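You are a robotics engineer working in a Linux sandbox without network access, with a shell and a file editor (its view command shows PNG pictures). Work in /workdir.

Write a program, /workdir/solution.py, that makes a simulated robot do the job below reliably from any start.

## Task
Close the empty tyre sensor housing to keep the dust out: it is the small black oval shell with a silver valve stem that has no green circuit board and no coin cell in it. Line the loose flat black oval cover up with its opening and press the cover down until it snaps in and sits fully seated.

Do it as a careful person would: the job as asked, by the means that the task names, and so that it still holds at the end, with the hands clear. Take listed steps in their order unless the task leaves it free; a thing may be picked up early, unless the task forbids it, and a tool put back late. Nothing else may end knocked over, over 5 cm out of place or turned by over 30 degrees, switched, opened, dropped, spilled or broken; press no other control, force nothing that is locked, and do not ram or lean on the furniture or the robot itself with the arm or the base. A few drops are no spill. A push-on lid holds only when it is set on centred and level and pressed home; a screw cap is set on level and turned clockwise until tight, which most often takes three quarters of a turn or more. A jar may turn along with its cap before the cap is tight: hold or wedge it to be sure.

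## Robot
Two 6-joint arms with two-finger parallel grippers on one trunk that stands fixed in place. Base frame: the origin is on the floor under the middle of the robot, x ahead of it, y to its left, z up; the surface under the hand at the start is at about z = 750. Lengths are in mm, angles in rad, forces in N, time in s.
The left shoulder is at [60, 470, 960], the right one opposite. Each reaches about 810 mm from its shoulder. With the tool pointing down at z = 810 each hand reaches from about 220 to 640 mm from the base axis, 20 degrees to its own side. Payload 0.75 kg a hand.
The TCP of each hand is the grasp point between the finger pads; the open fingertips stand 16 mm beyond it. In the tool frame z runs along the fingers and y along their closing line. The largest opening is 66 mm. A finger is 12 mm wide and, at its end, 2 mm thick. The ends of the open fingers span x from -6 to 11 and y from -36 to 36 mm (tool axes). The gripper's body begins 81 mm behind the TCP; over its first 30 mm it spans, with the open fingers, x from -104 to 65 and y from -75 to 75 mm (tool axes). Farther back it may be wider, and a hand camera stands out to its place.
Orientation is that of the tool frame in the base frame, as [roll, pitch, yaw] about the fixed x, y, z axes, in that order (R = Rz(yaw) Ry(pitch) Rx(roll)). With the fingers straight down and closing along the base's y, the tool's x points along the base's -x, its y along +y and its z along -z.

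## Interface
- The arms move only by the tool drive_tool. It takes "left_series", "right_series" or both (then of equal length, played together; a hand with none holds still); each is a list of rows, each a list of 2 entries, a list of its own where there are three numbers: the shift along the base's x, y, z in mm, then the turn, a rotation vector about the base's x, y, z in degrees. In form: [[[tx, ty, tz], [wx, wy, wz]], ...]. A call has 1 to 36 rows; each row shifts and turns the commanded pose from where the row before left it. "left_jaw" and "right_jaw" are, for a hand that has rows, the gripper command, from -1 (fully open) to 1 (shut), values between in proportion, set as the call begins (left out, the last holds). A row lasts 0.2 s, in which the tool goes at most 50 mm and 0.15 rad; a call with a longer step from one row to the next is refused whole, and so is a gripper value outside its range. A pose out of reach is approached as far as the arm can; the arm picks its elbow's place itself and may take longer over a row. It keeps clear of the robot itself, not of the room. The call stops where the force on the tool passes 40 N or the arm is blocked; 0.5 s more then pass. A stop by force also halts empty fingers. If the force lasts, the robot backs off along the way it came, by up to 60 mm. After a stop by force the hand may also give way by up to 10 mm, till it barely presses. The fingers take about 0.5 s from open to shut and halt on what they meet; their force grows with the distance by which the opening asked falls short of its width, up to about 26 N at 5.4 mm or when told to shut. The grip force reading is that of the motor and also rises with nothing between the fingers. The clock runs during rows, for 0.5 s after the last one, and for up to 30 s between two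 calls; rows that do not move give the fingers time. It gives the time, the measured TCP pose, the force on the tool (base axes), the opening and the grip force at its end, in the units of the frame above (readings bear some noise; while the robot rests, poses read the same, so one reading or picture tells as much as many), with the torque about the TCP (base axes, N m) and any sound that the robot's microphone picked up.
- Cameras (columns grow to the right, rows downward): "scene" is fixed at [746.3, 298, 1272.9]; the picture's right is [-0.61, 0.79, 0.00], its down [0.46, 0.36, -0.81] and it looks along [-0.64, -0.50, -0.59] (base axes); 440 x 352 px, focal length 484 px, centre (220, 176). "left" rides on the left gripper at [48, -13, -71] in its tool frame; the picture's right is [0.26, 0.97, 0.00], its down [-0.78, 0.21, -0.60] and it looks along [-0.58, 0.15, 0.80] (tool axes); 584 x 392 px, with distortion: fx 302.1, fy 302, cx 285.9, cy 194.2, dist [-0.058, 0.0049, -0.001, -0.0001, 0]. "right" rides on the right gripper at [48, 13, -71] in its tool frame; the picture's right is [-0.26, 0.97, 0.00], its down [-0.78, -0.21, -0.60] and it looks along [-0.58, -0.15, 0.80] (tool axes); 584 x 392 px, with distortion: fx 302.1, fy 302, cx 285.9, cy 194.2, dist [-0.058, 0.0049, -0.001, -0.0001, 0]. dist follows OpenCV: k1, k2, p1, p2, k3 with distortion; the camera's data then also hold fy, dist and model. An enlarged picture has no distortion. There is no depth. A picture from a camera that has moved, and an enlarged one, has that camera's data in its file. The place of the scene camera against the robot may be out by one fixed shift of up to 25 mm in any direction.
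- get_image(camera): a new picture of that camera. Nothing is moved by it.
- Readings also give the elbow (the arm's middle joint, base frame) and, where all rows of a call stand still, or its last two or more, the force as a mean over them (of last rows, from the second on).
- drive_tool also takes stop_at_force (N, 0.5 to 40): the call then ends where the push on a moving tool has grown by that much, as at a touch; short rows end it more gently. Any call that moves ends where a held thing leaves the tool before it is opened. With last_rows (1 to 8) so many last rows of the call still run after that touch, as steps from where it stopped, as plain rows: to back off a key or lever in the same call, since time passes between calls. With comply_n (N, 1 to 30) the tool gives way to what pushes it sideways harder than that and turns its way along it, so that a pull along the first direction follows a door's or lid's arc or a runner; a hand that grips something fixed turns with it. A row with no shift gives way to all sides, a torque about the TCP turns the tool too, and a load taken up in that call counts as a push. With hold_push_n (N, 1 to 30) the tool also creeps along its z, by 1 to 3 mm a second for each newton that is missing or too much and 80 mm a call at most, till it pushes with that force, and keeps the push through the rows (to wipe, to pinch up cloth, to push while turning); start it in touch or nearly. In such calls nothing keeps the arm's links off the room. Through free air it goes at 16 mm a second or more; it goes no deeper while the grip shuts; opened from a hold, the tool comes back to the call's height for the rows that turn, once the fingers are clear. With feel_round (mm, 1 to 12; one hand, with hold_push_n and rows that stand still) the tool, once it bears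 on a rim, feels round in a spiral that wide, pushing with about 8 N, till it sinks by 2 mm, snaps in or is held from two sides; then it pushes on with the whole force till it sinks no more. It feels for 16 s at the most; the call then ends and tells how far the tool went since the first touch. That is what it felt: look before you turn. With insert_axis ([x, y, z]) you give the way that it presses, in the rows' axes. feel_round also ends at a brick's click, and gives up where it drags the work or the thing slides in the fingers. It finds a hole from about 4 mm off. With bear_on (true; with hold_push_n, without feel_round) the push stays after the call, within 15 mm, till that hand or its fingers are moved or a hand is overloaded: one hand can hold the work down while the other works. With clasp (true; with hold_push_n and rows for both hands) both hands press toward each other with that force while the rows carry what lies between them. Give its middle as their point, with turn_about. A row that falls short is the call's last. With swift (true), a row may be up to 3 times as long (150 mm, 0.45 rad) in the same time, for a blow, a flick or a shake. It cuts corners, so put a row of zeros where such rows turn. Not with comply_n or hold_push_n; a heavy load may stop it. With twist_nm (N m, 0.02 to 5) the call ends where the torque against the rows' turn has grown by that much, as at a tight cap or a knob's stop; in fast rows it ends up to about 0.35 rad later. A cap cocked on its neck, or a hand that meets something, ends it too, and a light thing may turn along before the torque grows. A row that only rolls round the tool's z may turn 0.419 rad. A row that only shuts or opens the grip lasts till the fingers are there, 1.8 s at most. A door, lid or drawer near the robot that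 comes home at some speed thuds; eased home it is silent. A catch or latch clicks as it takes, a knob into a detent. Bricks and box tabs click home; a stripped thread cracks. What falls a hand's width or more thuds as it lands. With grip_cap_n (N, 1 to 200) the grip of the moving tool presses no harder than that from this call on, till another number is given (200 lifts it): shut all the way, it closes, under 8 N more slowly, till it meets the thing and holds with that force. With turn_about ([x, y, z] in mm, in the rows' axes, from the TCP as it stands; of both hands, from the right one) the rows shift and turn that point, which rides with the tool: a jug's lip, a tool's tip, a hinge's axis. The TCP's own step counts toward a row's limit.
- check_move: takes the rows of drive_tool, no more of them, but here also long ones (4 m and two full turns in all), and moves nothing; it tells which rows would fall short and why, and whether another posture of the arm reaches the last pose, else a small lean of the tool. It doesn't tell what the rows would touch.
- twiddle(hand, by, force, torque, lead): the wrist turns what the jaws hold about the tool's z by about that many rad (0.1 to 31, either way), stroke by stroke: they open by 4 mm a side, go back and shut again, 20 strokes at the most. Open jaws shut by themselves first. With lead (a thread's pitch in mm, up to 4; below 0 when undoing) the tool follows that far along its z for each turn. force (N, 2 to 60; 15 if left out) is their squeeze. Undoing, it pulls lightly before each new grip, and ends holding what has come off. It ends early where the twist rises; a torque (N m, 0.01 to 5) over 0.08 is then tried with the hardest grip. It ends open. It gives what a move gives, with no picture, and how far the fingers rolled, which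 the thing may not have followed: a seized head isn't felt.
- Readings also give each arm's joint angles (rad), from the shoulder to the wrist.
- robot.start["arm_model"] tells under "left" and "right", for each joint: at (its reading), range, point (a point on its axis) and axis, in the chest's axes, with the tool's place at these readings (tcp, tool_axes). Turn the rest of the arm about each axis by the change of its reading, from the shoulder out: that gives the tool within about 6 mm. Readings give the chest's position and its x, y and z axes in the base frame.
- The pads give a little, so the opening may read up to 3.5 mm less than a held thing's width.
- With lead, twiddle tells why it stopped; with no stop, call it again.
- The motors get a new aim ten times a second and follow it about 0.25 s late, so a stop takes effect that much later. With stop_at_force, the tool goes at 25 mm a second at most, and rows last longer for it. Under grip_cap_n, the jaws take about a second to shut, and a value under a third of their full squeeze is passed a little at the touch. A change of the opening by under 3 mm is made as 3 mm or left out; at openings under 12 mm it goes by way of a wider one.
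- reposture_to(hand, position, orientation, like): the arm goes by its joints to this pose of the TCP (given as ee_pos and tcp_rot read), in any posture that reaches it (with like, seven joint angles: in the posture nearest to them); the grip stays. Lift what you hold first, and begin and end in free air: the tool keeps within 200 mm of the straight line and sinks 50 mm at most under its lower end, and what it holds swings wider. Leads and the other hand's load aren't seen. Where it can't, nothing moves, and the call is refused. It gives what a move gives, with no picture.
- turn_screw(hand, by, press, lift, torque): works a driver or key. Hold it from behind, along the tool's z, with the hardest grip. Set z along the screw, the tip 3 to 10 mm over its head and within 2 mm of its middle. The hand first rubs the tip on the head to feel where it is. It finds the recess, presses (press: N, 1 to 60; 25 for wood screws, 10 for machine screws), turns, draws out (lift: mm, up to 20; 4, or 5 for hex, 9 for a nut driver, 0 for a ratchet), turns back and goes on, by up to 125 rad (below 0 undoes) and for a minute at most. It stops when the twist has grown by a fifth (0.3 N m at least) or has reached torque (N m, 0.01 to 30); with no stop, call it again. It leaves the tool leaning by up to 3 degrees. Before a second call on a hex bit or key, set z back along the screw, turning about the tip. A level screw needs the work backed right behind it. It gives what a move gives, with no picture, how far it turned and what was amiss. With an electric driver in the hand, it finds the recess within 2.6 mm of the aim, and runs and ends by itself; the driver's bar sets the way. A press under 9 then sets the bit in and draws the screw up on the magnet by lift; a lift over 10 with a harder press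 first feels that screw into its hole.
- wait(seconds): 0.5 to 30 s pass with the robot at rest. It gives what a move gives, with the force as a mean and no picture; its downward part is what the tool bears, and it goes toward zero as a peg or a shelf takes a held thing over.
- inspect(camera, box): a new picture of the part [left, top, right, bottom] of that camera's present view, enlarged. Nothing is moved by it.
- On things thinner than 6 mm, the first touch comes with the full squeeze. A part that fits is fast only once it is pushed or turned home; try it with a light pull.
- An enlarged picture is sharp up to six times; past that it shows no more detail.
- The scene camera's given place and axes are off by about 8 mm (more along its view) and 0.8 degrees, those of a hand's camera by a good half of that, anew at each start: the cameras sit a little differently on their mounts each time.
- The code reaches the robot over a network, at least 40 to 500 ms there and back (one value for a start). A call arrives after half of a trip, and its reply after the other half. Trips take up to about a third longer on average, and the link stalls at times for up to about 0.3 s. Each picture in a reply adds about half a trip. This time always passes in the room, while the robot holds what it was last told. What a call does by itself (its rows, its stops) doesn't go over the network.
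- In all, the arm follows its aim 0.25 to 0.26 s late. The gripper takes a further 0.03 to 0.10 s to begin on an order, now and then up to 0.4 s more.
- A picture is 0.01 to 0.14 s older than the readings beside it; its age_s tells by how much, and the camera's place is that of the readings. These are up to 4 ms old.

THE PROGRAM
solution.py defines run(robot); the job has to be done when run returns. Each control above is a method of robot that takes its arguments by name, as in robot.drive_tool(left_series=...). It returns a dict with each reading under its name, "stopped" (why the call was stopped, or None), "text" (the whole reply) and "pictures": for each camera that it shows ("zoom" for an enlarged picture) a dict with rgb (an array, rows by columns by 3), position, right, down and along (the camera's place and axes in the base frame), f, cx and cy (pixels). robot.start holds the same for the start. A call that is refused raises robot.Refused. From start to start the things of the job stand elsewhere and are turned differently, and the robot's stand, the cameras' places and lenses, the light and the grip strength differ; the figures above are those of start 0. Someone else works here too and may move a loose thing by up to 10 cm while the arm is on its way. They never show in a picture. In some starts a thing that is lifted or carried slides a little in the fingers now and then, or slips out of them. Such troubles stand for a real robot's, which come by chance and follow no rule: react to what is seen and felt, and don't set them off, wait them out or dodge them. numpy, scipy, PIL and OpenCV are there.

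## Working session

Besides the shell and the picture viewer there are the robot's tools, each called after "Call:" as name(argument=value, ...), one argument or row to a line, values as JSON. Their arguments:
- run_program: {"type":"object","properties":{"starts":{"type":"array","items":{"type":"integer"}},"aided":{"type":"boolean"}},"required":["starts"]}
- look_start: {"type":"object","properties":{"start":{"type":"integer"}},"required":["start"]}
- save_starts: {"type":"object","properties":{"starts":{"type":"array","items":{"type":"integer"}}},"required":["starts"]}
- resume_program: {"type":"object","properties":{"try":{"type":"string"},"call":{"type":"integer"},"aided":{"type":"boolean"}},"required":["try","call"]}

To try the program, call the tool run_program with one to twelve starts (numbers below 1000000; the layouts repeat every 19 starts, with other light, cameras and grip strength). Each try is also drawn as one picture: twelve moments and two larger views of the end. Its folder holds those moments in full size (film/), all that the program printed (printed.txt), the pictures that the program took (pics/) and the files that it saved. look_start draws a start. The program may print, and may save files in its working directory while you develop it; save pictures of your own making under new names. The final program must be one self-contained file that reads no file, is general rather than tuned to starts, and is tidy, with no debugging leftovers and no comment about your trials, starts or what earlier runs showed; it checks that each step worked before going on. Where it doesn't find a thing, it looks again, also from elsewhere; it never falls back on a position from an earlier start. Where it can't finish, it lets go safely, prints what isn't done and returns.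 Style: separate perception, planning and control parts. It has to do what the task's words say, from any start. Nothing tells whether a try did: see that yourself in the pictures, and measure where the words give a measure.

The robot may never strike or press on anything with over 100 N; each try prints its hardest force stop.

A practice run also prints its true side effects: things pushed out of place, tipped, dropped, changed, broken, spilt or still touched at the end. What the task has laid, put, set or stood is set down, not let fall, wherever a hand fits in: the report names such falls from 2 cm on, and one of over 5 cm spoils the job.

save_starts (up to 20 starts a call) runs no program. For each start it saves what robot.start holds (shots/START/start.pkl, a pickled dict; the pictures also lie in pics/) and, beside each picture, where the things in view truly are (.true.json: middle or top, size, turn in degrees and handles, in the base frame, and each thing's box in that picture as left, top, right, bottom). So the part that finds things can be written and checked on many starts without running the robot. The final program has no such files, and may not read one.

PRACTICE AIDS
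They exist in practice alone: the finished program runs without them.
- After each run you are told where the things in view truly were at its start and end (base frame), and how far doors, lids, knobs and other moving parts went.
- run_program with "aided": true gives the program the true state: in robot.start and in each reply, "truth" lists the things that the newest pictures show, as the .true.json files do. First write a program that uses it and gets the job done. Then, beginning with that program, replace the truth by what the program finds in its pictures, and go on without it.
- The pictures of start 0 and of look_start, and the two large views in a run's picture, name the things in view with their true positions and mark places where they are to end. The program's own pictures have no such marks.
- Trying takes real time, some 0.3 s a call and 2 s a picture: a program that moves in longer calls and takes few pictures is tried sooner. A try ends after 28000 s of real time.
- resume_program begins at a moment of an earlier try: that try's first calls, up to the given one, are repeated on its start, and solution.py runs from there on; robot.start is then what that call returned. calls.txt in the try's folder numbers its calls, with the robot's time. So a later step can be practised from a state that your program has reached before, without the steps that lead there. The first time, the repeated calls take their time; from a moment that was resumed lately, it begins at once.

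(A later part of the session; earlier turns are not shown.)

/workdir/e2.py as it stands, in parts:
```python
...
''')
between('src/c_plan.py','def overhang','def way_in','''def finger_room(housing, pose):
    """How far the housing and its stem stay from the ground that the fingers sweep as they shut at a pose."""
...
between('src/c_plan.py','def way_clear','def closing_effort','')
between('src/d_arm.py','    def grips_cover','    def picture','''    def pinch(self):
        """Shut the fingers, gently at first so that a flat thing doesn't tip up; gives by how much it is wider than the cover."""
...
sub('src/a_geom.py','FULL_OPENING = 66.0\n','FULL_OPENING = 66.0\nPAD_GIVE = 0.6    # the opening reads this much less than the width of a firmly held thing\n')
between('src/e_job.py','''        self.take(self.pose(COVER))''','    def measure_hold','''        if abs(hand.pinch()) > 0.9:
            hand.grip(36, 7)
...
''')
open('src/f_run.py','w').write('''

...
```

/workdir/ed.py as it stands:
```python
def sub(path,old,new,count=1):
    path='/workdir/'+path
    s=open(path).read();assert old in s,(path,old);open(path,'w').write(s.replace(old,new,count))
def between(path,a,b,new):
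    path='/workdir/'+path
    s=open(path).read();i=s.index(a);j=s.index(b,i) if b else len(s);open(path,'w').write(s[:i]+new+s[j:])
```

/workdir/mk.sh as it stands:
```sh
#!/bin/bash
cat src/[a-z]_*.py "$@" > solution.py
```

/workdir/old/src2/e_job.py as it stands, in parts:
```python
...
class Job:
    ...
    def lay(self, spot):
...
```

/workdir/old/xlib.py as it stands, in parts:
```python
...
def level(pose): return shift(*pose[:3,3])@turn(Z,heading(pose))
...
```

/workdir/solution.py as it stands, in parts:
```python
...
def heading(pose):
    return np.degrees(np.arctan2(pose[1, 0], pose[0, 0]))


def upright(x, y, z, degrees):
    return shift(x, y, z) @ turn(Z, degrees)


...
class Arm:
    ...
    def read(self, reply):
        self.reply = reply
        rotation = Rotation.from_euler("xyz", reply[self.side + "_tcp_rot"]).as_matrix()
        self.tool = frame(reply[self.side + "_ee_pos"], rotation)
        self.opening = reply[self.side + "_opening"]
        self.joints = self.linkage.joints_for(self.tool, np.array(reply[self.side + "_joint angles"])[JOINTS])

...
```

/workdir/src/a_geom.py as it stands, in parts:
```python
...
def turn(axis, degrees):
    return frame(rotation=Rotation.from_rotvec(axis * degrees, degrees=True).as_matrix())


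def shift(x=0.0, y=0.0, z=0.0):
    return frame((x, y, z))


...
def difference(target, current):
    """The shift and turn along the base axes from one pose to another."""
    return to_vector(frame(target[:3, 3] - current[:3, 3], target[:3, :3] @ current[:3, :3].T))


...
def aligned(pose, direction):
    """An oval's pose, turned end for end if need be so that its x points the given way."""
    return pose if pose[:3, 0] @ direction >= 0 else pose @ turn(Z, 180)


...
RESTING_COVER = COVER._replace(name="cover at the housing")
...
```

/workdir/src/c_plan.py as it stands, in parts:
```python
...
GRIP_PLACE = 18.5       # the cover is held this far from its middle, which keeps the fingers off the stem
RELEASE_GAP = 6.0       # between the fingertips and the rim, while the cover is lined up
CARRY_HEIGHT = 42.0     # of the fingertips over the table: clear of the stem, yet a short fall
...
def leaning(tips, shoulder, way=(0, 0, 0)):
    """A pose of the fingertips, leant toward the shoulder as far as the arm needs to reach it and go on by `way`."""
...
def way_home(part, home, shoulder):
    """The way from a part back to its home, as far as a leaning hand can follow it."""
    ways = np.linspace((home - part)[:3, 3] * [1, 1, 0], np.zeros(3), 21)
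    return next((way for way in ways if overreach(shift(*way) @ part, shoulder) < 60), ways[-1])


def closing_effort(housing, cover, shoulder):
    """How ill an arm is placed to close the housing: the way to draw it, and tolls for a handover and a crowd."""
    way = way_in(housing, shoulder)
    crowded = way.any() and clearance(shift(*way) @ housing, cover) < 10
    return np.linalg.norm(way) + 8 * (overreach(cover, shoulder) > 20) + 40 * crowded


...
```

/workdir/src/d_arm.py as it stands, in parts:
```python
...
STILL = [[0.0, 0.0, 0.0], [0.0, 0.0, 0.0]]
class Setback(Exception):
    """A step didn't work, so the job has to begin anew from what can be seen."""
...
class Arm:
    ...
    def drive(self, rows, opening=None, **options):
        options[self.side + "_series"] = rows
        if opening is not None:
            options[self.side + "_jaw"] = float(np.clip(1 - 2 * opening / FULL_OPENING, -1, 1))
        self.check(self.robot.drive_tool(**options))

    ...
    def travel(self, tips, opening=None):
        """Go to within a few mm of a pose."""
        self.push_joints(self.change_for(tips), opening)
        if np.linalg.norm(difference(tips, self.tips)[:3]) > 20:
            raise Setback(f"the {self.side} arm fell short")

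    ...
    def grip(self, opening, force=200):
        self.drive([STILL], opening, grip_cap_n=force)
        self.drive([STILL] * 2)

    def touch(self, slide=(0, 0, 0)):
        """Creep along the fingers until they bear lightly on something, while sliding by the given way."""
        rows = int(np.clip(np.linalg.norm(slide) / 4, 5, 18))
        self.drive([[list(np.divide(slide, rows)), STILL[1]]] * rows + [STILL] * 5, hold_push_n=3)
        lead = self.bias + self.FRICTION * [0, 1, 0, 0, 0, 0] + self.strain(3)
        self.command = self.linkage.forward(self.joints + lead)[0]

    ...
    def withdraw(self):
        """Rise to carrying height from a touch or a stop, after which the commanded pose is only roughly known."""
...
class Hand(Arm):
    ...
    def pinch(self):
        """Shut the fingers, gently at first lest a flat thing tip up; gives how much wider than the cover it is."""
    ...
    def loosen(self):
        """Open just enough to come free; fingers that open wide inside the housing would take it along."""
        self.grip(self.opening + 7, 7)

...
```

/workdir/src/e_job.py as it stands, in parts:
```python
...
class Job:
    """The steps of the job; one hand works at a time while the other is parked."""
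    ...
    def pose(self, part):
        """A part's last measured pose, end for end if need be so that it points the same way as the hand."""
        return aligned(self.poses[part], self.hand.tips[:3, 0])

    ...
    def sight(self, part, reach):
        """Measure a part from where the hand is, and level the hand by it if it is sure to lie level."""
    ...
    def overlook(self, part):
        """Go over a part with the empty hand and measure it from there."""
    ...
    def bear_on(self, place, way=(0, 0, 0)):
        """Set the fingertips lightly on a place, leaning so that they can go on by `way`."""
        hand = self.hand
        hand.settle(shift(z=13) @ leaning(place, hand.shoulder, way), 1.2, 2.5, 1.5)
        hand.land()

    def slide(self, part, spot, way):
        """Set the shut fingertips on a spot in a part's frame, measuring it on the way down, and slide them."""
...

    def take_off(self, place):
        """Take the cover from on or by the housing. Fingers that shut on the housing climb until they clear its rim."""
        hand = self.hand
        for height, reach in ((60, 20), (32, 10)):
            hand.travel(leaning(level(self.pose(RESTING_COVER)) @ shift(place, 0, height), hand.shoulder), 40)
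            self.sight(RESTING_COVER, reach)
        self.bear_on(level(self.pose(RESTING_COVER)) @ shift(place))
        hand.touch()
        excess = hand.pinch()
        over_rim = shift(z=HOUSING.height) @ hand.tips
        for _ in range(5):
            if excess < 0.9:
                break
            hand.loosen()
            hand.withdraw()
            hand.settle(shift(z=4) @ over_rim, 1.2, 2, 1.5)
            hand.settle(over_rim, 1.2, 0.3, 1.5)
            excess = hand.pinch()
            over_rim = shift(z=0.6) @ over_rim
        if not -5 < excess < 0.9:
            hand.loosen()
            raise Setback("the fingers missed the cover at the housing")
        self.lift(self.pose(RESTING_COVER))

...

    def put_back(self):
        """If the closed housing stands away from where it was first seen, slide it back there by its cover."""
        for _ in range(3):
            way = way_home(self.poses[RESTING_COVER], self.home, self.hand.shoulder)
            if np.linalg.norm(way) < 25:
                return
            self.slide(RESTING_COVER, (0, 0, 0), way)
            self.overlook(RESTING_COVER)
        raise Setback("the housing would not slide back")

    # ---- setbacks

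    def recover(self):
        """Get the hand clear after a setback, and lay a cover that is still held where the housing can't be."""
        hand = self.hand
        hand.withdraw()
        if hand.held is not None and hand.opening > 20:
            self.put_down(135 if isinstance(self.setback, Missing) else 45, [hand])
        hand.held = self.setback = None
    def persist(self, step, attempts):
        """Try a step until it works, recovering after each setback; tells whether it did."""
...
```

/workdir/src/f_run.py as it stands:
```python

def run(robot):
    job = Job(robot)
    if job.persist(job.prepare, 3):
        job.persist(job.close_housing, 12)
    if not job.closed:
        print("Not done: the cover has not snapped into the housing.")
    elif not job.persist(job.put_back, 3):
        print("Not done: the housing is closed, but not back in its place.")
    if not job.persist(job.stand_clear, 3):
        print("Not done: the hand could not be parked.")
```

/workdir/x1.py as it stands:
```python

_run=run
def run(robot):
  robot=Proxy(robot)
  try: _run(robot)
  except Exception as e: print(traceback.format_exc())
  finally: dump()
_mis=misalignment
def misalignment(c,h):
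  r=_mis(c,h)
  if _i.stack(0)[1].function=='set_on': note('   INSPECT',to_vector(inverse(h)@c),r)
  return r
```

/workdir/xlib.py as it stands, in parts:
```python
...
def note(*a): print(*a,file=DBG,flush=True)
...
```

View /workdir/v/a.png

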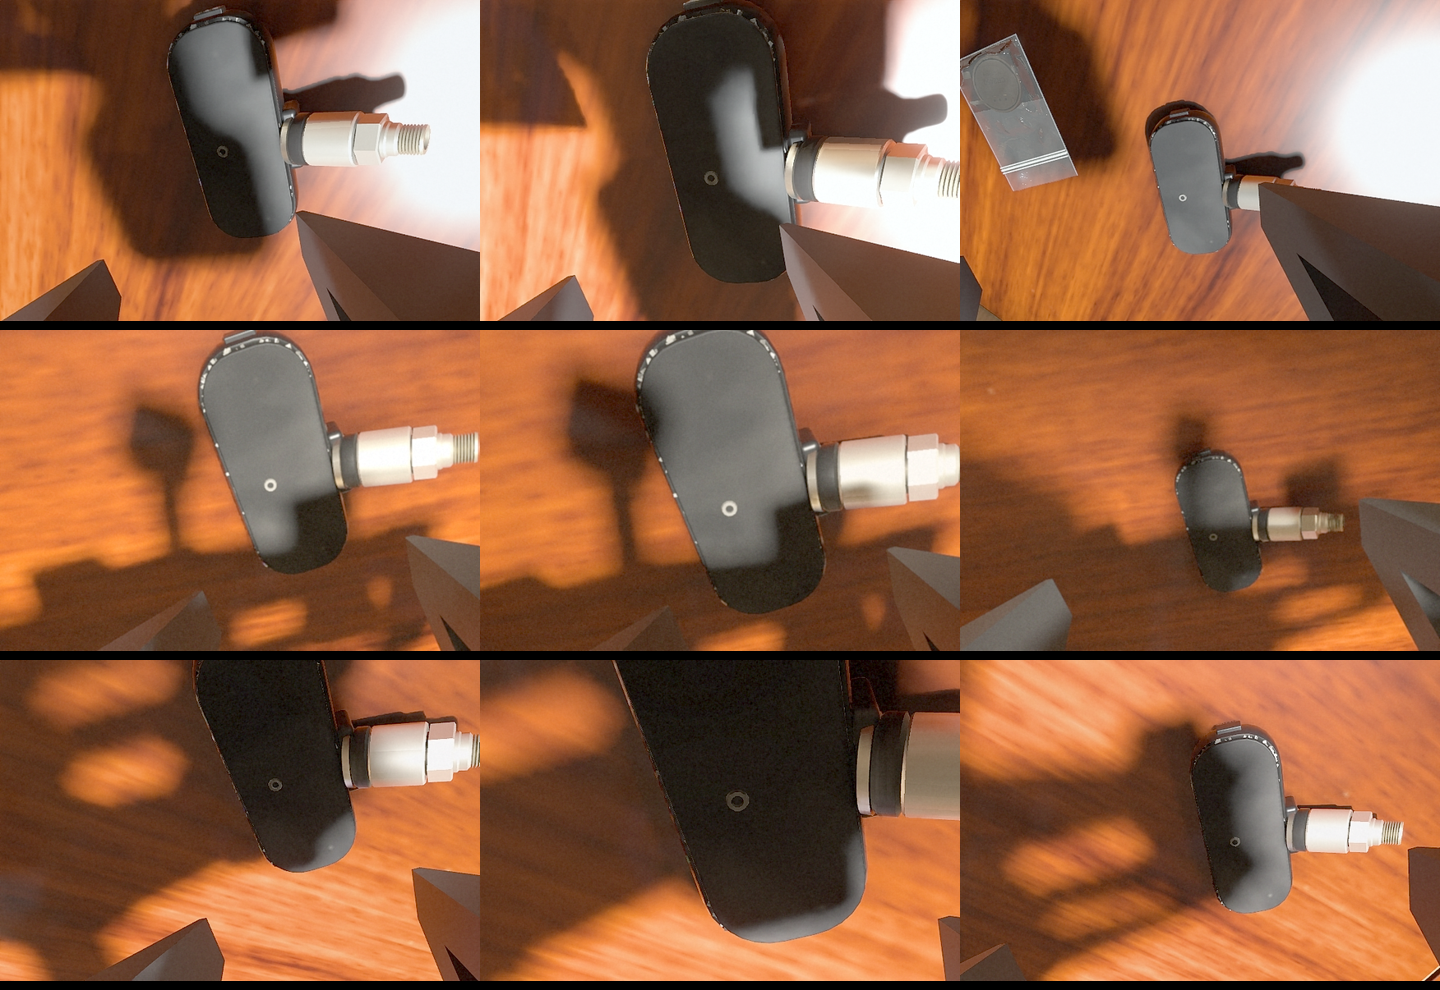

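```bash
cd /workdir; python3 - <<'E'
from ed import *
between('src/e_job.py','    def take_off(self, place):','        excess = hand.pinch()\n        over_rim','''    def straddle(self, place):
        """Set the open fingers down on both sides of a cover at the housing, `place` along from its middle."""
        hand = self.hand
        for height, reach in ((60, 20), (32, 10)):
            hand.travel(leaning(level(self.pose(RESTING_COVER)) @ shift(place, 0, height), hand.shoulder), 40)
            self.sight(RESTING_COVER, reach)
        self.bear_on(level(self.pose(RESTING_COVER)) @ shift(place))
        hand.touch()

    def take_off(self, place):
        """Take the cover from on or by the housing. Fingers that shut on the housing climb until they clear its rim."""
        hand = self.hand
        self.straddle(place)
''')
between('src/e_job.py','    def put_back(self):','    # ---- setbacks','''    # ---- leaving the closed housing as it was first seen

    def turn_back(self):
        hand = self.hand
        for _ in range(3):
            angle = twist_home(self.poses[RESTING_COVER], self.home)
            if abs(angle) < 20:
                return
            self.straddle(TURN_PLACE)
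            hand.grip(0, 7)
            hand.touch(twist=angle)
            self.poses[RESTING_COVER] = self.poses[RESTING_COVER] @ turn(Z, angle)
            hand.loosen()
            hand.withdraw()
            self.overlook(RESTING_COVER)
        raise Setback("the housing would not turn back")

    def slide_back(self):
        for _ in range(3):
            way = way_home(self.poses[RESTING_COVER], self.home, self.hand.shoulder)
            if np.linalg.norm(way) < 25:
                return
            self.slide(RESTING_COVER, (0, 0, 0), way)
            self.overlook(RESTING_COVER)
        raise Setback("the housing would not slide back")

''')
sub('src/c_plan.py','RELEASE_GAP = 6.0','TURN_PLACE = 22.0       # the same for the closed housing, where the fingers go down past the stem\nRELEASE_GAP = 6.0')
sub('src/c_plan.py','def closing_effort(','''def twist_home(part, home):
    """The angle by which a part has to be turned to lie as it did at its home."""
    return difference(aligned(home, part[:3, 0]), level(part))[5]


def closing_effort(''')
between('src/d_arm.py','    def touch(self','        lead = self.bias + self.FRICTION * [0, 1','''    def touch(self, slide=(0, 0, 0), twist=0):
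        """Creep along the fingers until they bear lightly on something, while sliding and twisting as given."""
        rows = int(np.clip(np.linalg.norm(slide) / 4 + abs(twist) / 3, 5, 18))
        self.drive([[list(np.divide(slide, rows)), list(twist / rows * Z)]] * rows + [STILL] * 5, hold_push_n=3)
''')
open('src/f_run.py','w').write('''

def run(robot):
    job = Job(robot)
    if job.persist(job.prepare, 3):
        job.persist(job.close_housing, 12)
    if job.closed:
        if not job.persist(job.turn_back, 2):
            print("Not done: the housing is closed, but not turned back as it lay.")
        if not job.persist(job.slide_back, 3):
            print("Not done: the housing is closed, but not back in its place.")
    else:
        print("Not done: the cover has not snapped into the housing.")
    if not job.persist(job.stand_clear, 3):
        print("Not done: the hand could not be parked.")
''')
E
cat xlib.py | head -90; cat x8b.py; awk 'length>120' src/*.py
```

```text
import pickle,time,inspect as _i,traceback
np.set_printoptions(precision=2,suppress=True,linewidth=190)
LOG=[]
DBG=open('dbg.txt','w')
def note(*a): print(*a,file=DBG,flush=True)
def where(): return '<'.join(f.function for f in _i.stack(0)[2:9] if f.function not in('close_up','run','w','sight','f','<module>','_run_code','_run_module_code','_run_module_as_main','run_path','close_housing','main'))[:40]
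_view=Hand.view
def _logged_view(self,picture):
    v=_view(self,picture)
    ok,jpg=cv2.imencode('.png',picture['rgb'])
    LOG.append(dict(tag=where(),pic=dict(picture,rgb=jpg),tips=self.tips,tool=self.tool,cam=self.mount,opening=self.opening,side=self.side,held=self.held,truth=getattr(self.robot,'truth',None),fits=[],call=getattr(self.robot,'calls',0),skew=self.skew,poses={p.name:q for p,q in JOB[0].poses.items()} if JOB else {}))
    v.entry=LOG[-1];v.index=len(LOG)-1
    return v
Hand.view=_logged_view
JOB=[]
_init=Job.__init__
def init(self,robot): _init(self,robot);JOB.append(self)
Job.__init__=init
def said(view,name,pose,q):
    if hasattr(view,'entry'):
        e=view.entry;e['fits'].append((name,pose))
        note(f"[{view.index}] c{e['call']} {e['side'][0]} {e['tag'][:18]} {name[:4]} {q} rel",to_vector(inverse(e['tips'])@pose),'abs',pose[:3,3].round(1),round(heading(pose),1),to_vector(inverse(level(pose))@pose)[3:5].round(1))
_fit=fit_cover
def fit_cover(view,*a,**k):
    pose,share=_fit(view,*a,**k)
    if _i.stack(0)[1].function not in('locate_cover','locate_held_cover','best_resting_fit','has_slid','<listcomp>'): said(view,'cover',pose,f'{share:.2f}')
    view.shares=getattr(view,'shares',[])+[round(float(share),2)]
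    return pose,share
_lc=locate_cover
def locate_cover(view,*a,**k):
    pose=_lc(view,*a,**k)
    if pose is None: note(f'[{view.index}] no cover',view.shares)
    else: said(view,'cover',pose,max(view.shares))
    return pose
LOCATE[COVER]=locate_cover
_br=locate_resting_cover
def locate_resting_cover(view,*a,**k):
    pose=_br(view,*a,**k)
    if pose is None: note(f'[{view.index}] no resting cover')
    else: said(view,'cover',pose,'mark')
    return pose
LOCATE[RESTING_COVER]=locate_resting_cover
_gp=grip_place
def grip_place(h,c):
    p=_gp(h,c);note('    grip_place',p,to_vector(inverse(h)@c),p is not None and finger_room(h,c@shift(p)));return p
_hs=has_slid
def has_slid(view,pose):
    r=_hs(view,pose)
    if r or view.shares[-2]<.85: note(f'[{view.index}] slid',r,view.shares)
    return r
_match=match_housing
def match_housing(view,*a,**k):
    pose,m,v=_match(view,*a,**k);said(view,'housing',pose,f'{m.sum()}/{v.sum()}');return pose,m,v
def spy(cls,name,after):
    f=getattr(cls,name)
    def w(self,*a,**k):
        t0=self.tips if hasattr(self,'tips') else None
        r=f(self,*a,**k);note('   ',name,*after(self,t0,r,a,k));return r
    setattr(cls,name,w)
_fr=follow_rim
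def follow_rim(view,rim,guess,reach):
    p=_fr(view,rim,guess,reach)
    if p is not None: said(view,'housing',p,f'rim d {to_vector(inverse(guess)@p)[:2]}')
    else: note(f'[{view.index}] rim lost')
    return p
spy(Arm,'press_harder',lambda s,t,r,a,k:(a[0],'moved',difference(s.tips,t),'z',round(s.tips[2,3],2),s.reply.get(s.side+'_wrist_force')))
spy(Arm,'touch',lambda s,t,r,a,k:('moved',difference(s.tips,t),'z',round(s.tips[2,3],2),s.reply.get(s.side+'_mean force')))
spy(Arm,'grip',lambda s,t,r,a,k:(a[0],'->',s.opening,difference(s.tips,t)[:3]))
spy(Arm,'withdraw',lambda s,t,r,a,k:(round(s.tips[2,3]),difference(s.tips,t)))
spy(Arm,'travel',lambda s,t,r,a,k:(s.side[0],a[0][:3,3].round(),round(heading(a[0])),'err',difference(s.tips,a[0]).round(1)))
spy(Arm,'settle',lambda s,t,r,a,k:(s.robot.calls,difference(a[0],s.tips)))
_sinit=Setback.__init__
def sinit(self,*a): _sinit(self,*a);note('SETBACK',*a)
Setback.__init__=sinit
class Proxy:
    def __init__(s,r): s.r=r;s.start=r.start;s.Refused=r.Refused;s.truth=None;s.calls=0;s.last={}
    def __getattr__(s,n):
        def f(**k):
            a=getattr(s.r,n)(**k);s.calls+=1
            if a.get('truth'):
                s.truth=[t for t in a['truth'] if t['name'] in('sensor cover','empty sensor housing')]
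                for t in s.truth:
                    d=(t['centre'],t['yaw'],t.get('tilt'),t['foot_top_z'])
                    o=s.last.get(t['name'])
                    if not o or (n in('inspect','get_image') and o!=d) or (t['name'][0]=='e' and o!=d): s.last[t['name']]=d;note('      truth',t['name'][-7:],*d)
            ex=[l for l in a['text'].split('\n') if l.startswith(('heard','stopped'))]
            if ex or a['stopped']: note('   call',s.calls,n,ex,a['stopped'])
            return a
        return f
# drop scenarios: offset of the cover from the opening (x along the hand, y toward the stem, yaw, gap)
DROPS={0:(5,-27,-8,28),1:(500,60,90),3:(505,10,30),4:(490,20,0),8:(0,-26,5,28),9:(-20,22,10,28),5:(-22,-24,0,28),6:(-30,28,-20,28),10:(0,24,0,28),14:(495,30,135),16:(-25,-25,40,28),18:(-10,20,-15,28)}
PLACES={0:(390,-135),1:(283,-98),3:(376,-116),4:(381,-95),8:(342,-159),9:(376,-121),5:(326,21),6:(364,-33),10:(334,29),14:(423,-121),16:(370,-152),18:(397,-160)}
_lu=Job.line_up
def line_up(self):
    global DROP
    if DROP is None: return _lu(self)
    if len(DROP)==3:
        hand=self.hand;spot=facing(upright(DROP[0],DROP[1],752.5,DROP[2]),hand.shoulder);DROP=None
        self.carry(spot);hand.travel(leaning(spot@shift(z=12)@inverse(hand.held),hand.shoulder))
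        hand.held=None;hand.grip(38);raise Setback('DROPPED')
    x,y,a,g=DROP;DROP=None;hand=self.hand
    self.carry(facing(self.poses[HOUSING], hand.shoulder) @ shift(-35));self.sight(HOUSING,30)
    H=self.pose(HOUSING);s=-np.sign(H[:3,0]@self.poses[HOUSING][:3,0])
    hand.travel(hovering(H@upright(x,y*s,0,a),hand.held,28));hand.travel(hovering(H@upright(x,y*s,0,a),hand.held,g))
    hand.held=None;hand.grip(38);raise Setback('DROPPED')
Job.line_up=line_up
_run=run
def run(robot):
  global DROP
  c=[t for t in robot.start['truth'] if t['name']=='empty sensor housing'][0]['centre']
  k=min(PLACES,key=lambda k:np.hypot(*np.subtract(PLACES[k],c[:2])));DROP=DROPS[k];note('DROP',k,DROP)
  robot=Proxy(robot)
  try: _run(robot)
  except Exception as e: print(traceback.format_exc())
  finally: dump()
```

```bash
cd /workdir; cat > x10.py <<'E'

_tb=Job.turn_back
DONE=[]
def turn_back(self):
    if not DONE:
        DONE.append(1)
        rng=np.random.default_rng(int(abs(self.home[0,3]*1000)))
        a=rng.choice([-1,1])*rng.uniform(23,28)
        base=self.poses[RESTING_COVER]
        self.home=upright(*self.home[:3,3],heading(base)+a)
        note('FORCED TURN',round(a,1),'home',self.home[:3,3].round())
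    return _tb(self)
Job.turn_back=turn_back
E
./mk.sh xlib.py x10.py x1.py; python3 -c "import ast;ast.parse(open('solution.py').read())"
```

```text
(no output)
```

Call:
run_program(
  starts=[202,201,212,213,214,215,216,217],
  aided=true,
)

```text
start 202: the program ran to its end; ended at 220 s after 166 calls; force stops 0; side effects: none; picture: runs/054_start202/film.png
truly, at the start (base frame, mm): empty sensor housing middle [462.0, 0.0, 763.0], turned -20.0 degrees; valve nut middle [469.0, 11.0, 764.0], turned to 0.0 degrees (shut 0.0, open 720.0); sensor cover middle [450.0, 100.0, 751.0], turned -90.0 degrees; spares box lid middle [670.0, 176.0, 898.0], turned to -0.0 degrees (shut 0.0, open 150.0); spares box middle [672.0, 184.0, 825.0], turned -21.0 degrees; nail brush middle [540.0, 430.0, 767.0], turned -115.0 degrees; old coin cell middle [650.0, -156.0, 753.0], turned -77.0 degrees; sensor board middle [656.0, -181.0, 753.0], turned -77.0 degrees; zip bag flap middle [676.0, -56.0, 752.0], turned to -0.0 degrees (shut 0.0, open 120.0); thread spool middle [714.0, 168.0, 774.0], turned -90.0 degrees; zip bag middle [687.0, -70.0, 753.0], turned -90.0 degrees; new coin cell middle [699.0, -85.0, 753.0], turned 28.0 degrees
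truly, at the end (base frame, mm): empty sensor housing middle [451.0, -32.0, 763.0], turned -46.0 degrees; bare sensor board middle [572.0, -547.0, 753.0], turned -95.0 degrees; sensor cover middle [437.0, -45.0, 761.0], turned 133.0 degrees; tester button middle [600.0, -593.0, 774.0], slid to -0.0 (shut 0.0, open 2.0)
truly, parts that move: valve nut turns from 0 (shut) to 720 (open) degrees: 0 at the start, 0 to 0 on the way, 0 at the end; spares box lid turns from 0 (shut) to 150 (open) degrees: -0 at the start, -0 to -0 on the way, -0 at the end; zip bag flap turns from 0 (shut) to 120 (open) degrees: -0 at the start, -0 to -0 on the way, -0 at the end; lamp switch slides from 0 (shut) to 12 (open) mm: 12 at the start, 12 to 12 on the way, 12 at the end; tester button slides from 0 (shut) to 2 (open) mm: -0 at the start, -0 to -0 on the way, -0 at the end; zip bag flap turns from 0 (shut) to 120 (open) degrees: -0 at the start, -0 to -0 on the way, -0 at the end; zip bag flap turns from 0 (shut) to 120 (open) degrees: -0 at the start, -0 to -0 on the way, -0 at the end; valve nut turns from 0 (shut) to 720 (open) degrees: 0 at the start, 0 to 0 on the way, 0 at the end

start 201: the program ran to its end; ended at 297 s after 174 calls; force stops 0; side effects: none; picture: runs/054_start201/film.png
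truly, at the start (base frame, mm): empty sensor housing middle [523.0, -104.0, 763.0], turned 123.0 degrees; spares box lid middle [620.0, 176.0, 898.0], turned to -0.0 degrees (shut 0.0, open 150.0); spares box middle [622.0, 184.0, 825.0], turned -21.0 degrees; sensor cover middle [400.0, 100.0, 751.0], turned -90.0 degrees; valve nut middle [510.0, -108.0, 764.0], turned to 0.0 degrees (shut 0.0, open 720.0); nail brush middle [490.0, 430.0, 767.0], turned -115.0 degrees; thread spool middle [664.0, 168.0, 774.0], turned -90.0 degrees; old coin cell middle [600.0, -156.0, 753.0], turned -77.0 degrees; sensor board middle [606.0, -181.0, 753.0], turned -77.0 degrees; zip bag flap middle [626.0, -56.0, 752.0], turned to -0.0 degrees (shut 0.0, open 120.0); zip bag middle [637.0, -70.0, 753.0], turned -90.0 degrees; new coin cell middle [649.0, -85.0, 753.0], turned 28.0 degrees; zip bag flap middle [666.0, -157.0, 752.0], turned to -0.0 degrees (shut 0.0, open 120.0); zip bag middle [675.0, -171.0, 753.0], turned -90.0 degrees; new coin cell middle [684.0, -137.0, 755.0], turned -66.0 degrees; new coin cell middle [688.0, -184.0, 753.0], turned -132.0 degrees
truly, at the end (base frame, mm): empty sensor housing middle [531.0, -85.0, 763.0], turned 100.0 degrees; nail brush middle [490.0, 430.0, 767.0], turned -115.0 degrees; bare sensor board middle [522.0, -547.0, 753.0], turned -95.0 degrees; tester button middle [550.0, -593.0, 774.0], slid to -0.0 (shut 0.0, open 2.0); sponge middle [565.0, 570.0, 766.0]; spares box lid middle [620.0, 176.0, 898.0], turned to -0.0 degrees (shut 0.0, open 150.0); marker pen middle [490.0, 680.0, 759.0], turned -15.0 degrees; valve nut middle [518.0, -84.0, 764.0], turned to -0.0 degrees (shut 0.0, open 720.0); spares box middle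 [622.0, 184.0, 825.0], turned -21.0 degrees
truly, parts that move: spares box lid turns from 0 (shut) to 150 (open) degrees: -0 at the start, -0 to -0 on the way, -0 at the end; valve nut turns from 0 (shut) to 720 (open) degrees: 0 at the start, 0 to 0 on the way, -0 at the end; zip bag flap turns from 0 (shut) to 120 (open) degrees: -0 at the start, -0 to -0 on the way, -0 at the end; zip bag flap turns from 0 (shut) to 120 (open) degrees: -0 at the start, -0 to -0 on the way, -0 at the end; zip bag flap turns from 0 (shut) to 120 (open) degrees: -0 at the start, -0 to -0 on the way, -0 at the end; lamp switch slides from 0 (shut) to 12 (open) mm: 12 at the start, 12 to 12 on the way, 12 at the end; tester button slides from 0 (shut) to 2 (open) mm: -0 at the start, -0 to -0 on the way, -0 at the end; zip bag flap turns from 0 (shut) to 120 (open) degrees: -0 at the start, -0 to -0 on the way, -0 at the end

start 212: the program ran to its end; ended at 180 s after 128 calls; force stops 0; side effects: none; picture: runs/054_start212/film.png
truly, at the start (base frame, mm): empty sensor housing middle [376.0, -116.0, 763.0], turned 152.0 degrees; sensor cover middle [400.0, 100.0, 751.0], turned -90.0 degrees; valve nut middle [367.0, -126.0, 764.0], turned to 0.0 degrees (shut 0.0, open 720.0); spares box lid middle [620.0, 176.0, 898.0], turned to -0.0 degrees (shut 0.0, open 150.0); spares box middle [622.0, 184.0, 825.0], turned -21.0 degrees; old coin cell middle [600.0, -156.0, 753.0], turned -77.0 degrees; sensor board middle [606.0, -181.0, 753.0], turned -77.0 degrees; zip bag flap middle [626.0, -56.0, 752.0], turned to -0.0 degrees (shut 0.0, open 120.0); zip bag middle [637.0, -70.0, 753.0], turned -90.0 degrees; new coin cell middle [649.0, -85.0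, 753.0], turned 28.0 degrees; zip bag flap middle [666.0, -157.0, 752.0], turned to -0.0 degrees (shut 0.0, open 120.0); zip bag middle [675.0, -171.0, 753.0], turned -90.0 degrees; new coin cell middle [684.0, -137.0, 755.0], turned -66.0 degrees; new coin cell middle [688.0, -184.0, 753.0], turned -132.0 degrees; zip bag middle [699.0, -123.0, 755.0], turned -90.0 degrees; zip bag flap middle [710.0, -111.0, 755.0], turned to -0.0 degrees (shut 0.0, open 120.0)
truly, at the end (base frame, mm): empty sensor housing middle [385.0, -111.0, 763.0], turned 179.0 degrees; nail brush middle [490.0, 430.0, 767.0], turned -115.0 degrees; valve nut middle [382.0, -123.0, 764.0], turned to 0.0 degrees (shut 0.0, open 720.0); bare sensor board middle [522.0, -547.0, 753.0], turned -95.0 degrees; sensor cover middle [385.0, -91.0, 761.0], turned 180.0 degrees; sponge middle [565.0, 570.0, 766.0]; spares box lid middle [620.0, 176.0, 898.0], turned to -0.0 degrees (shut 0.0, open 150.0); marker pen middle [490.0, 680.0, 759.0], turned -15.0 degrees; cell tester middle [600.0, -585.0, 764.0], turned -90.0 degrees; spares box middle [622.0, 184.0, 825.0], turned -21.0 degrees
truly, parts that move: valve nut turns from 0 (shut) to 720 (open) degrees: 0 at the start, 0 to 0 on the way, 0 at the end; spares box lid turns from 0 (shut) to 150 (open) degrees: -0 at the start, -0 to -0 on the way, -0 at the end; zip bag flap turns from 0 (shut) to 120 (open) degrees: -0 at the start, -0 to -0 on the way, -0 at the end; zip bag flap turns from 0 (shut) to 120 (open) degrees: -0 at the start, -0 to -0 on the way, -0 at the end; zip bag flap turns from 0 (shut) to 120 (open) degrees: -0 at the start, -0 to -0 on the way, -0 at the end; lamp switch slides from 0 (shut) to 12 (open) mm: 12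 at the start, 12 to 12 on the way, 12 at the end; tester button slides from 0 (shut) to 2 (open) mm: -0 at the start, -0 to -0 on the way, -0 at the end; valve nut turns from 0 (shut) to 720 (open) degrees: 0 at the start, 0 to 0 on the way, 0 at the end

start 213: the program ran to its end; ended at 157 s after 130 calls; force stops 0; side effects: none; picture: runs/054_start213/film.png
truly, at the start (base frame, mm): empty sensor housing middle [381.0, -95.0, 763.0], turned -102.0 degrees; valve nut middle [393.0, -101.0, 764.0], turned to 0.0 degrees (shut 0.0, open 720.0); sensor cover middle [400.0, 100.0, 751.0], turned -90.0 degrees; spares box lid middle [620.0, 176.0, 898.0], turned to -0.0 degrees (shut 0.0, open 150.0); spares box middle [622.0, 185.0, 825.0], turned -21.0 degrees; old coin cell middle [600.0, -156.0, 753.0], turned -77.0 degrees; sensor board middle [606.0, -180.0, 753.0], turned -77.0 degrees; zip bag flap middle [626.0, -56.0, 752.0], turned to -0.0 degrees (shut 0.0, open 120.0); thread spool middle [664.0, 168.0, 774.0], turned -90.0 degrees; zip bag middle [637.0, -70.0, 753.0], turned -90.0 degrees; new coin cell middle [649.0, -84.0, 753.0], turned 28.0 degrees; zip bag flap middle [666.0, -157.0, 752.0], turned to -0.0 degrees (shut 0.0, open 120.0); new coin cell middle [684.0, -137.0, 755.0], turned -65.0 degrees; zip bag middle [675.0, -171.0, 753.0], turned -90.0 degrees
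truly, at the end (base frame, mm): empty sensor housing middle [370.0, -81.0, 763.0], turned -75.0 degrees; nail brush middle [490.0, 430.0, 767.0], turned -115.0 degrees; sensor cover middle [352.0, -86.0, 761.0], turned -75.0 degrees; valve nut middle [384.0, -81.0, 764.0], turned to 0.0 degrees (shut 0.0, open 720.0); bare sensor board middle [522.0, -547.0, 753.0], turned -95.0 degrees; sponge middle [565.0, 570.0, 766.0]; spares box lid middle [620.0, 176.0, 898.0], turned to -0.0 degrees (shut 0.0, open 150.0); spares box middle [622.0, 185.0, 825.0], turned -21.0 degrees
truly, parts that move: valve nut turns from 0 (shut) to 720 (open) degrees: 0 at the start, 0 to 0 on the way, 0 at the end; spares box lid turns from 0 (shut) to 150 (open) degrees: -0 at the start, -0 to -0 on the way, -0 at the end; zip bag flap turns from 0 (shut) to 120 (open) degrees: -0 at the start, -0 to -0 on the way, -0 at the end; zip bag flap turns from 0 (shut) to 120 (open) degrees: -0 at the start, -0 to -0 on the way, -0 at the end; lamp switch slides from 0 (shut) to 12 (open) mm: 12 at the start, 12 to 12 on the way, 12 at the end; tester button slides from 0 (shut) to 2 (open) mm: -0 at the start, -0 to -0 on the way, -0 at the end; zip bag flap turns from 0 (shut) to 120 (open) degrees: -0 at the start, -0 to -0 on the way, -0 at the end; valve nut turns from 0 (shut) to 720 (open) degrees: 0 at the start, 0 to 0 on the way, 0 at the end

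start 214: the program ran to its end; ended at 147 s after 99 calls; force stops 0; side effects: none; picture: runs/054_start214/film.png
truly, at the start (base frame, mm): empty sensor housing middle [326.0, 21.0, 763.0], turned 22.0 degrees; valve nut middle [324.0, 34.0, 764.0], turned to 0.0 degrees (shut 0.0, open 720.0); sensor cover middle [450.0, 100.0, 751.0], turned -90.0 degrees; spares box lid middle [670.0, 176.0, 898.0], turned to -0.0 degrees (shut 0.0, open 150.0); spares box middle [672.0, 185.0, 825.0], turned -21.0 degrees; nail brush middle [540.0, 430.0, 767.0], turned -115.0 degrees; thread spool middle [714.0, 168.0, 774.0], turned -90.0 degrees
truly, at the end (base frame, mm): empty sensor housing middle [319.0, 27.0, 763.0], turned 42.0 degrees; valve nut middle [313.0, 38.0, 764.0], turned to 0.0 degrees (shut 0.0, open 720.0); bare sensor board middle [572.0, -547.0, 753.0], turned -95.0 degrees; sensor cover middle [332.0, 12.0, 761.0], turned 42.0 degrees; tester button middle [600.0, -593.0, 774.0], slid to -0.0 (shut 0.0, open 2.0)
truly, parts that move: valve nut turns from 0 (shut) to 720 (open) degrees: 0 at the start, 0 to 0 on the way, 0 at the end; spares box lid turns from 0 (shut) to 150 (open) degrees: -0 at the start, -0 to -0 on the way, -0 at the end; lamp switch slides from 0 (shut) to 12 (open) mm: 12 at the start, 12 to 12 on the way, 12 at the end; tester button slides from 0 (shut) to 2 (open) mm: -0 at the start, -0 to -0 on the way, -0 at the end; zip bag flap turns from 0 (shut) to 120 (open) degrees: -0 at the start, -0 to -0 on the way, -0 at the end; valve nut turns from 0 (shut) to 720 (open) degrees: 0 at the start, 0 to 0 on the way, 0 at the end; zip bag flap turns from 0 (shut) to 120 (open) degrees: -0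 at the start, -0 to -0 on the way, -0 at the end; valve nut turns from 0 (shut) to 720 (open) degrees: 0 at the start, 0 to 0 on the way, 0 at the end

start 215: the program ran to its end; ended at 225 s after 174 calls; force stops 0; side effects: none; picture: runs/054_start215/film.png
truly, at the start (base frame, mm): empty sensor housing middle [364.0, -33.0, 763.0], turned 93.0 degrees; valve nut middle [351.0, -31.0, 764.0], turned to 0.0 degrees (shut 0.0, open 720.0); spares box lid middle [620.0, 226.0, 898.0], turned to -0.0 degrees (shut 0.0, open 150.0); sensor cover middle [400.0, 150.0, 751.0], turned -90.0 degrees; spares box middle [622.0, 234.0, 825.0], turned -21.0 degrees; nail brush middle [490.0, 480.0, 767.0], turned -115.0 degrees; old coin cell middle [600.0, -106.0, 753.0], turned -77.0 degrees; thread spool middle [664.0, 218.0, 774.0], turned -90.0 degrees; sensor board middle [606.0, -131.0, 753.0], turned -77.0 degrees; zip bag flap middle [626.0, -6.0, 752.0], turned to -0.0 degrees (shut 0.0, open 120.0); zip bag middle [637.0, -20.0, 753.0], turned -90.0 degrees; new coin cell middle [649.0, -35.0, 753.0], turned 28.0 degrees; zip bag flap middle [666.0, -107.0, 752.0], turned to -0.0 degrees (shut 0.0, open 120.0); new coin cell middle [684.0, -87.0, 755.0], turned -66.0 degrees; zip bag middle [675.0, -121.0, 753.0], turned -90.0 degrees; zip bag middle [699.0, -73.0, 755.0], turned -90.0 degrees
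truly, at the end (base frame, mm): empty sensor housing middle [357.0, -35.0, 763.0], turned 117.0 degrees; bare sensor board middle [522.0, -497.0, 753.0], turned -95.0 degrees; tester button middle [550.0, -543.0, 774.0], slid to -0.0 (shut 0.0, open 2.0); spares box lid middle [620.0, 226.0, 898.0], turned to -0.0 degrees (shut 0.0, open 150.0); new coin cell middle [511.0, -602.0, 753.0], turned -50.0 degrees; valve nut middle [344.0, -38.0, 764.0], turned to 0.0 degrees (shut 0.0, open 720.0); sensor cover middle [374.0, -26.0, 761.0], turned -63.0 degrees; spares box middle [622.0, 234.0, 825.0], turned -21.0 degrees; cell tester middle [600.0, -535.0, 764.0], turned -90.0 degrees; reader switch middle [559.0, -630.0, 777.0], slid to 0.0 (shut 0.0, open 12.0)
truly, parts that move: valve nut turns from 0 (shut) to 720 (open) degrees: 0 at the start, 0 to 0 on the way, 0 at the end; spares box lid turns from 0 (shut) to 150 (open) degrees: -0 at the start, -0 to -0 on the way, -0 at the end; zip bag flap turns from 0 (shut) to 120 (open) degrees: -0 at the start, -0 to -0 on the way, -0 at the end; zip bag flap turns from 0 (shut) to 120 (open) degrees: -0 at the start, -0 to -0 on the way, -0 at the end; lamp switch slides from 0 (shut) to 12 (open) mm: 12 at the start, 12 to 12 on the way, 12 at the end; tester button slides from 0 (shut) to 2 (open) mm: -0 at the start, -0 to -0 on the way, -0 at the end; reader switch slides from 0 (shut) to 12 (open) mm: 0 at the start, 0 to 0 on the way, 0 at the end; valve nut turns from 0 (shut) to 720 (open) degrees: 0 at the start, 0 to 0 on the way, 0 at the end
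Setback: the cover lies too near the housing.

start 216: the program ran to its end; ended at 225 s after 175 calls; force stops 0; side effects: housing empty was pushed out of place; picture: runs/054_start216/film.png
truly, at the start (base frame, mm): empty sensor housing middle [482.0, -4.0, 763.0], turned 31.0 degrees; valve nut middle [478.0, 9.0, 764.0], turned to 0.0 degrees (shut 0.0, open 720.0); sensor cover middle [450.0, 100.0, 751.0], turned -90.0 degrees; spares box lid middle [670.0, 176.0, 898.0], turned to -0.0 degrees (shut 0.0, open 150.0); spares box middle [672.0, 185.0, 825.0], turned -21.0 degrees; nail brush middle [540.0, 430.0, 767.0], turned -115.0 degrees; old coin cell middle [650.0, -156.0, 753.0], turned -77.0 degrees; sensor board middle [656.0, -180.0, 753.0], turned -77.0 degrees; zip bag flap middle [676.0, -56.0, 752.0], turned to -0.0 degrees (shut 0.0, open 120.0); thread spool middle [714.0, 168.0, 774.0], turned -90.0 degrees; zip bag middle [687.0, -70.0, 753.0], turned -90.0 degrees; new coin cell middle [699.0, -84.0, 753.0], turned 28.0 degrees
truly, at the end (base frame, mm): empty sensor housing middle [511.0, -7.0, 763.0], turned -20.0 degrees; nail brush middle [540.0, 430.0, 767.0], turned -115.0 degrees; bare sensor board middle [572.0, -547.0, 753.0], turned -95.0 degrees; tester button middle [600.0, -593.0, 774.0], slid to -0.0 (shut 0.0, open 2.0)
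truly, parts that move: valve nut turns from 0 (shut) to 720 (open) degrees: 0 at the start, 0 to 0 on the way, 0 at the end; spares box lid turns from 0 (shut) to 150 (open) degrees: -0 at the start, -0 to -0 on the way, -0 at the end; zip bag flap turns from 0 (shut) to 120 (open) degrees: -0 at the start, -0 to -0 on the way, -0 at the end; lamp switch slides from 0 (shut) to 12 (open) mm: 12 at the start, 12 to 12 on the way, 12 at the end; tester button slides from 0 (shut) to 2 (open) mm: -0 at the start, -0 to -0 on the way, -0 at the end; zip bag flap turns from 0 (shut) to 120 (open) degrees: -0 at the start, -0 to -0 on the way, -0 at the end; zip bag flap turns from 0 (shut) to 120 (open) degrees: -0 at the start, -0 to -0 on the way, -0 at the end; zip bag flap turns from 0 (shut) to 120 (open) degrees: -0 at the start, -0 to -0 on the way, -0 at the end
Setback: the housing is not where it was.

start 217: the program ran to its end; ended at 236 s after 197 calls; force stops 0; side effects: none; picture: runs/054_start217/film.png
truly, at the start (base frame, mm): empty sensor housing middle [342.0, -159.0, 763.0], turned 59.0 degrees; valve nut middle [332.0, -150.0, 764.0], turned to 0.0 degrees (shut 0.0, open 720.0); old coin cell middle [600.0, -206.0, 753.0], turned -77.0 degrees; sensor cover middle [400.0, 50.0, 751.0], turned -90.0 degrees; sensor board middle [606.0, -231.0, 753.0], turned -77.0 degrees; zip bag flap middle [626.0, -106.0, 752.0], turned to -0.0 degrees (shut 0.0, open 120.0); zip bag middle [637.0, -120.0, 753.0], turned -90.0 degrees; new coin cell middle [649.0, -135.0, 753.0], turned 28.0 degrees; zip bag flap middle [666.0, -207.0, 752.0], turned to -0.0 degrees (shut 0.0, open 120.0); spares box lid middle [620.0, 126.0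, 898.0], turned to -0.0 degrees (shut 0.0, open 150.0); zip bag middle [675.0, -221.0, 753.0], turned -90.0 degrees; new coin cell middle [684.0, -187.0, 755.0], turned -66.0 degrees; new coin cell middle [688.0, -234.0, 753.0], turned -132.0 degrees; zip bag middle [699.0, -173.0, 755.0], turned -90.0 degrees; zip bag flap middle [710.0, -161.0, 755.0], turned to -0.0 degrees (shut 0.0, open 120.0); sensor board middle [699.0, -88.0, 755.0], turned -83.0 degrees
truly, at the end (base frame, mm): empty sensor housing middle [353.0, -163.0, 763.0], turned 35.0 degrees; nail brush middle [490.0, 380.0, 767.0], turned -115.0 degrees; sensor cover middle [364.0, -178.0, 761.0], turned -146.0 degrees; valve nut middle [348.0, -150.0, 764.0], turned to 0.0 degrees (shut 0.0, open 720.0); sponge middle [565.0, 520.0, 766.0]; marker pen middle [490.0, 630.0, 759.0], turned -15.0 degrees; bare sensor board middle [522.0, -597.0, 753.0], turned -95.0 degrees; sensor board middle [606.0, -231.0, 753.0], turned -77.0 degrees; old coin cell middle [600.0, -206.0, 753.0], turned -77.0 degrees; tester button middle [550.0, -643.0, 774.0], slid to -0.0 (shut 0.0, open 2.0); spares box lid middle [620.0, 126.0, 898.0], turned to -0.0 degrees (shut 0.0, open 150.0)
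truly, parts that move: valve nut turns from 0 (shut) to 720 (open) degrees: 0 at the start, 0 to 0 on the way, 0 at the end; zip bag flap turns from 0 (shut) to 120 (open) degrees: -0 at the start, -0 to -0 on the way, -0 at the end; zip bag flap turns from 0 (shut) to 120 (open) degrees: -0 at the start, -0 to -0 on the way, -0 at the end; spares box lid turns from 0 (shut) to 150 (open) degrees: -0 at the start, -0 to -0 on the way, -0 at the end; zip bag flap turns from 0 (shut) to 120 (open) degrees: -0 at the start, -0 to -0 on the way, -0 at the end; lamp switch slides from 0 (shut) to 12 (open) mm: 12 at the start, 12 to 12 on the way, 12 at the end; valve nut turns from 0 (shut) to 720 (open) degrees: 0 at the start, 0 to 0 on the way, 0 at the end; valve nut turns from 0 (shut) to 720 (open) degrees: 0 at the start, 0 to 0 on the way, 0 at the end
Setback: the left arm stopped in row 4 (left hand): the held thing left the tool; the commanded pose is now the measured one.
Setback: the cover is not where it was.
```

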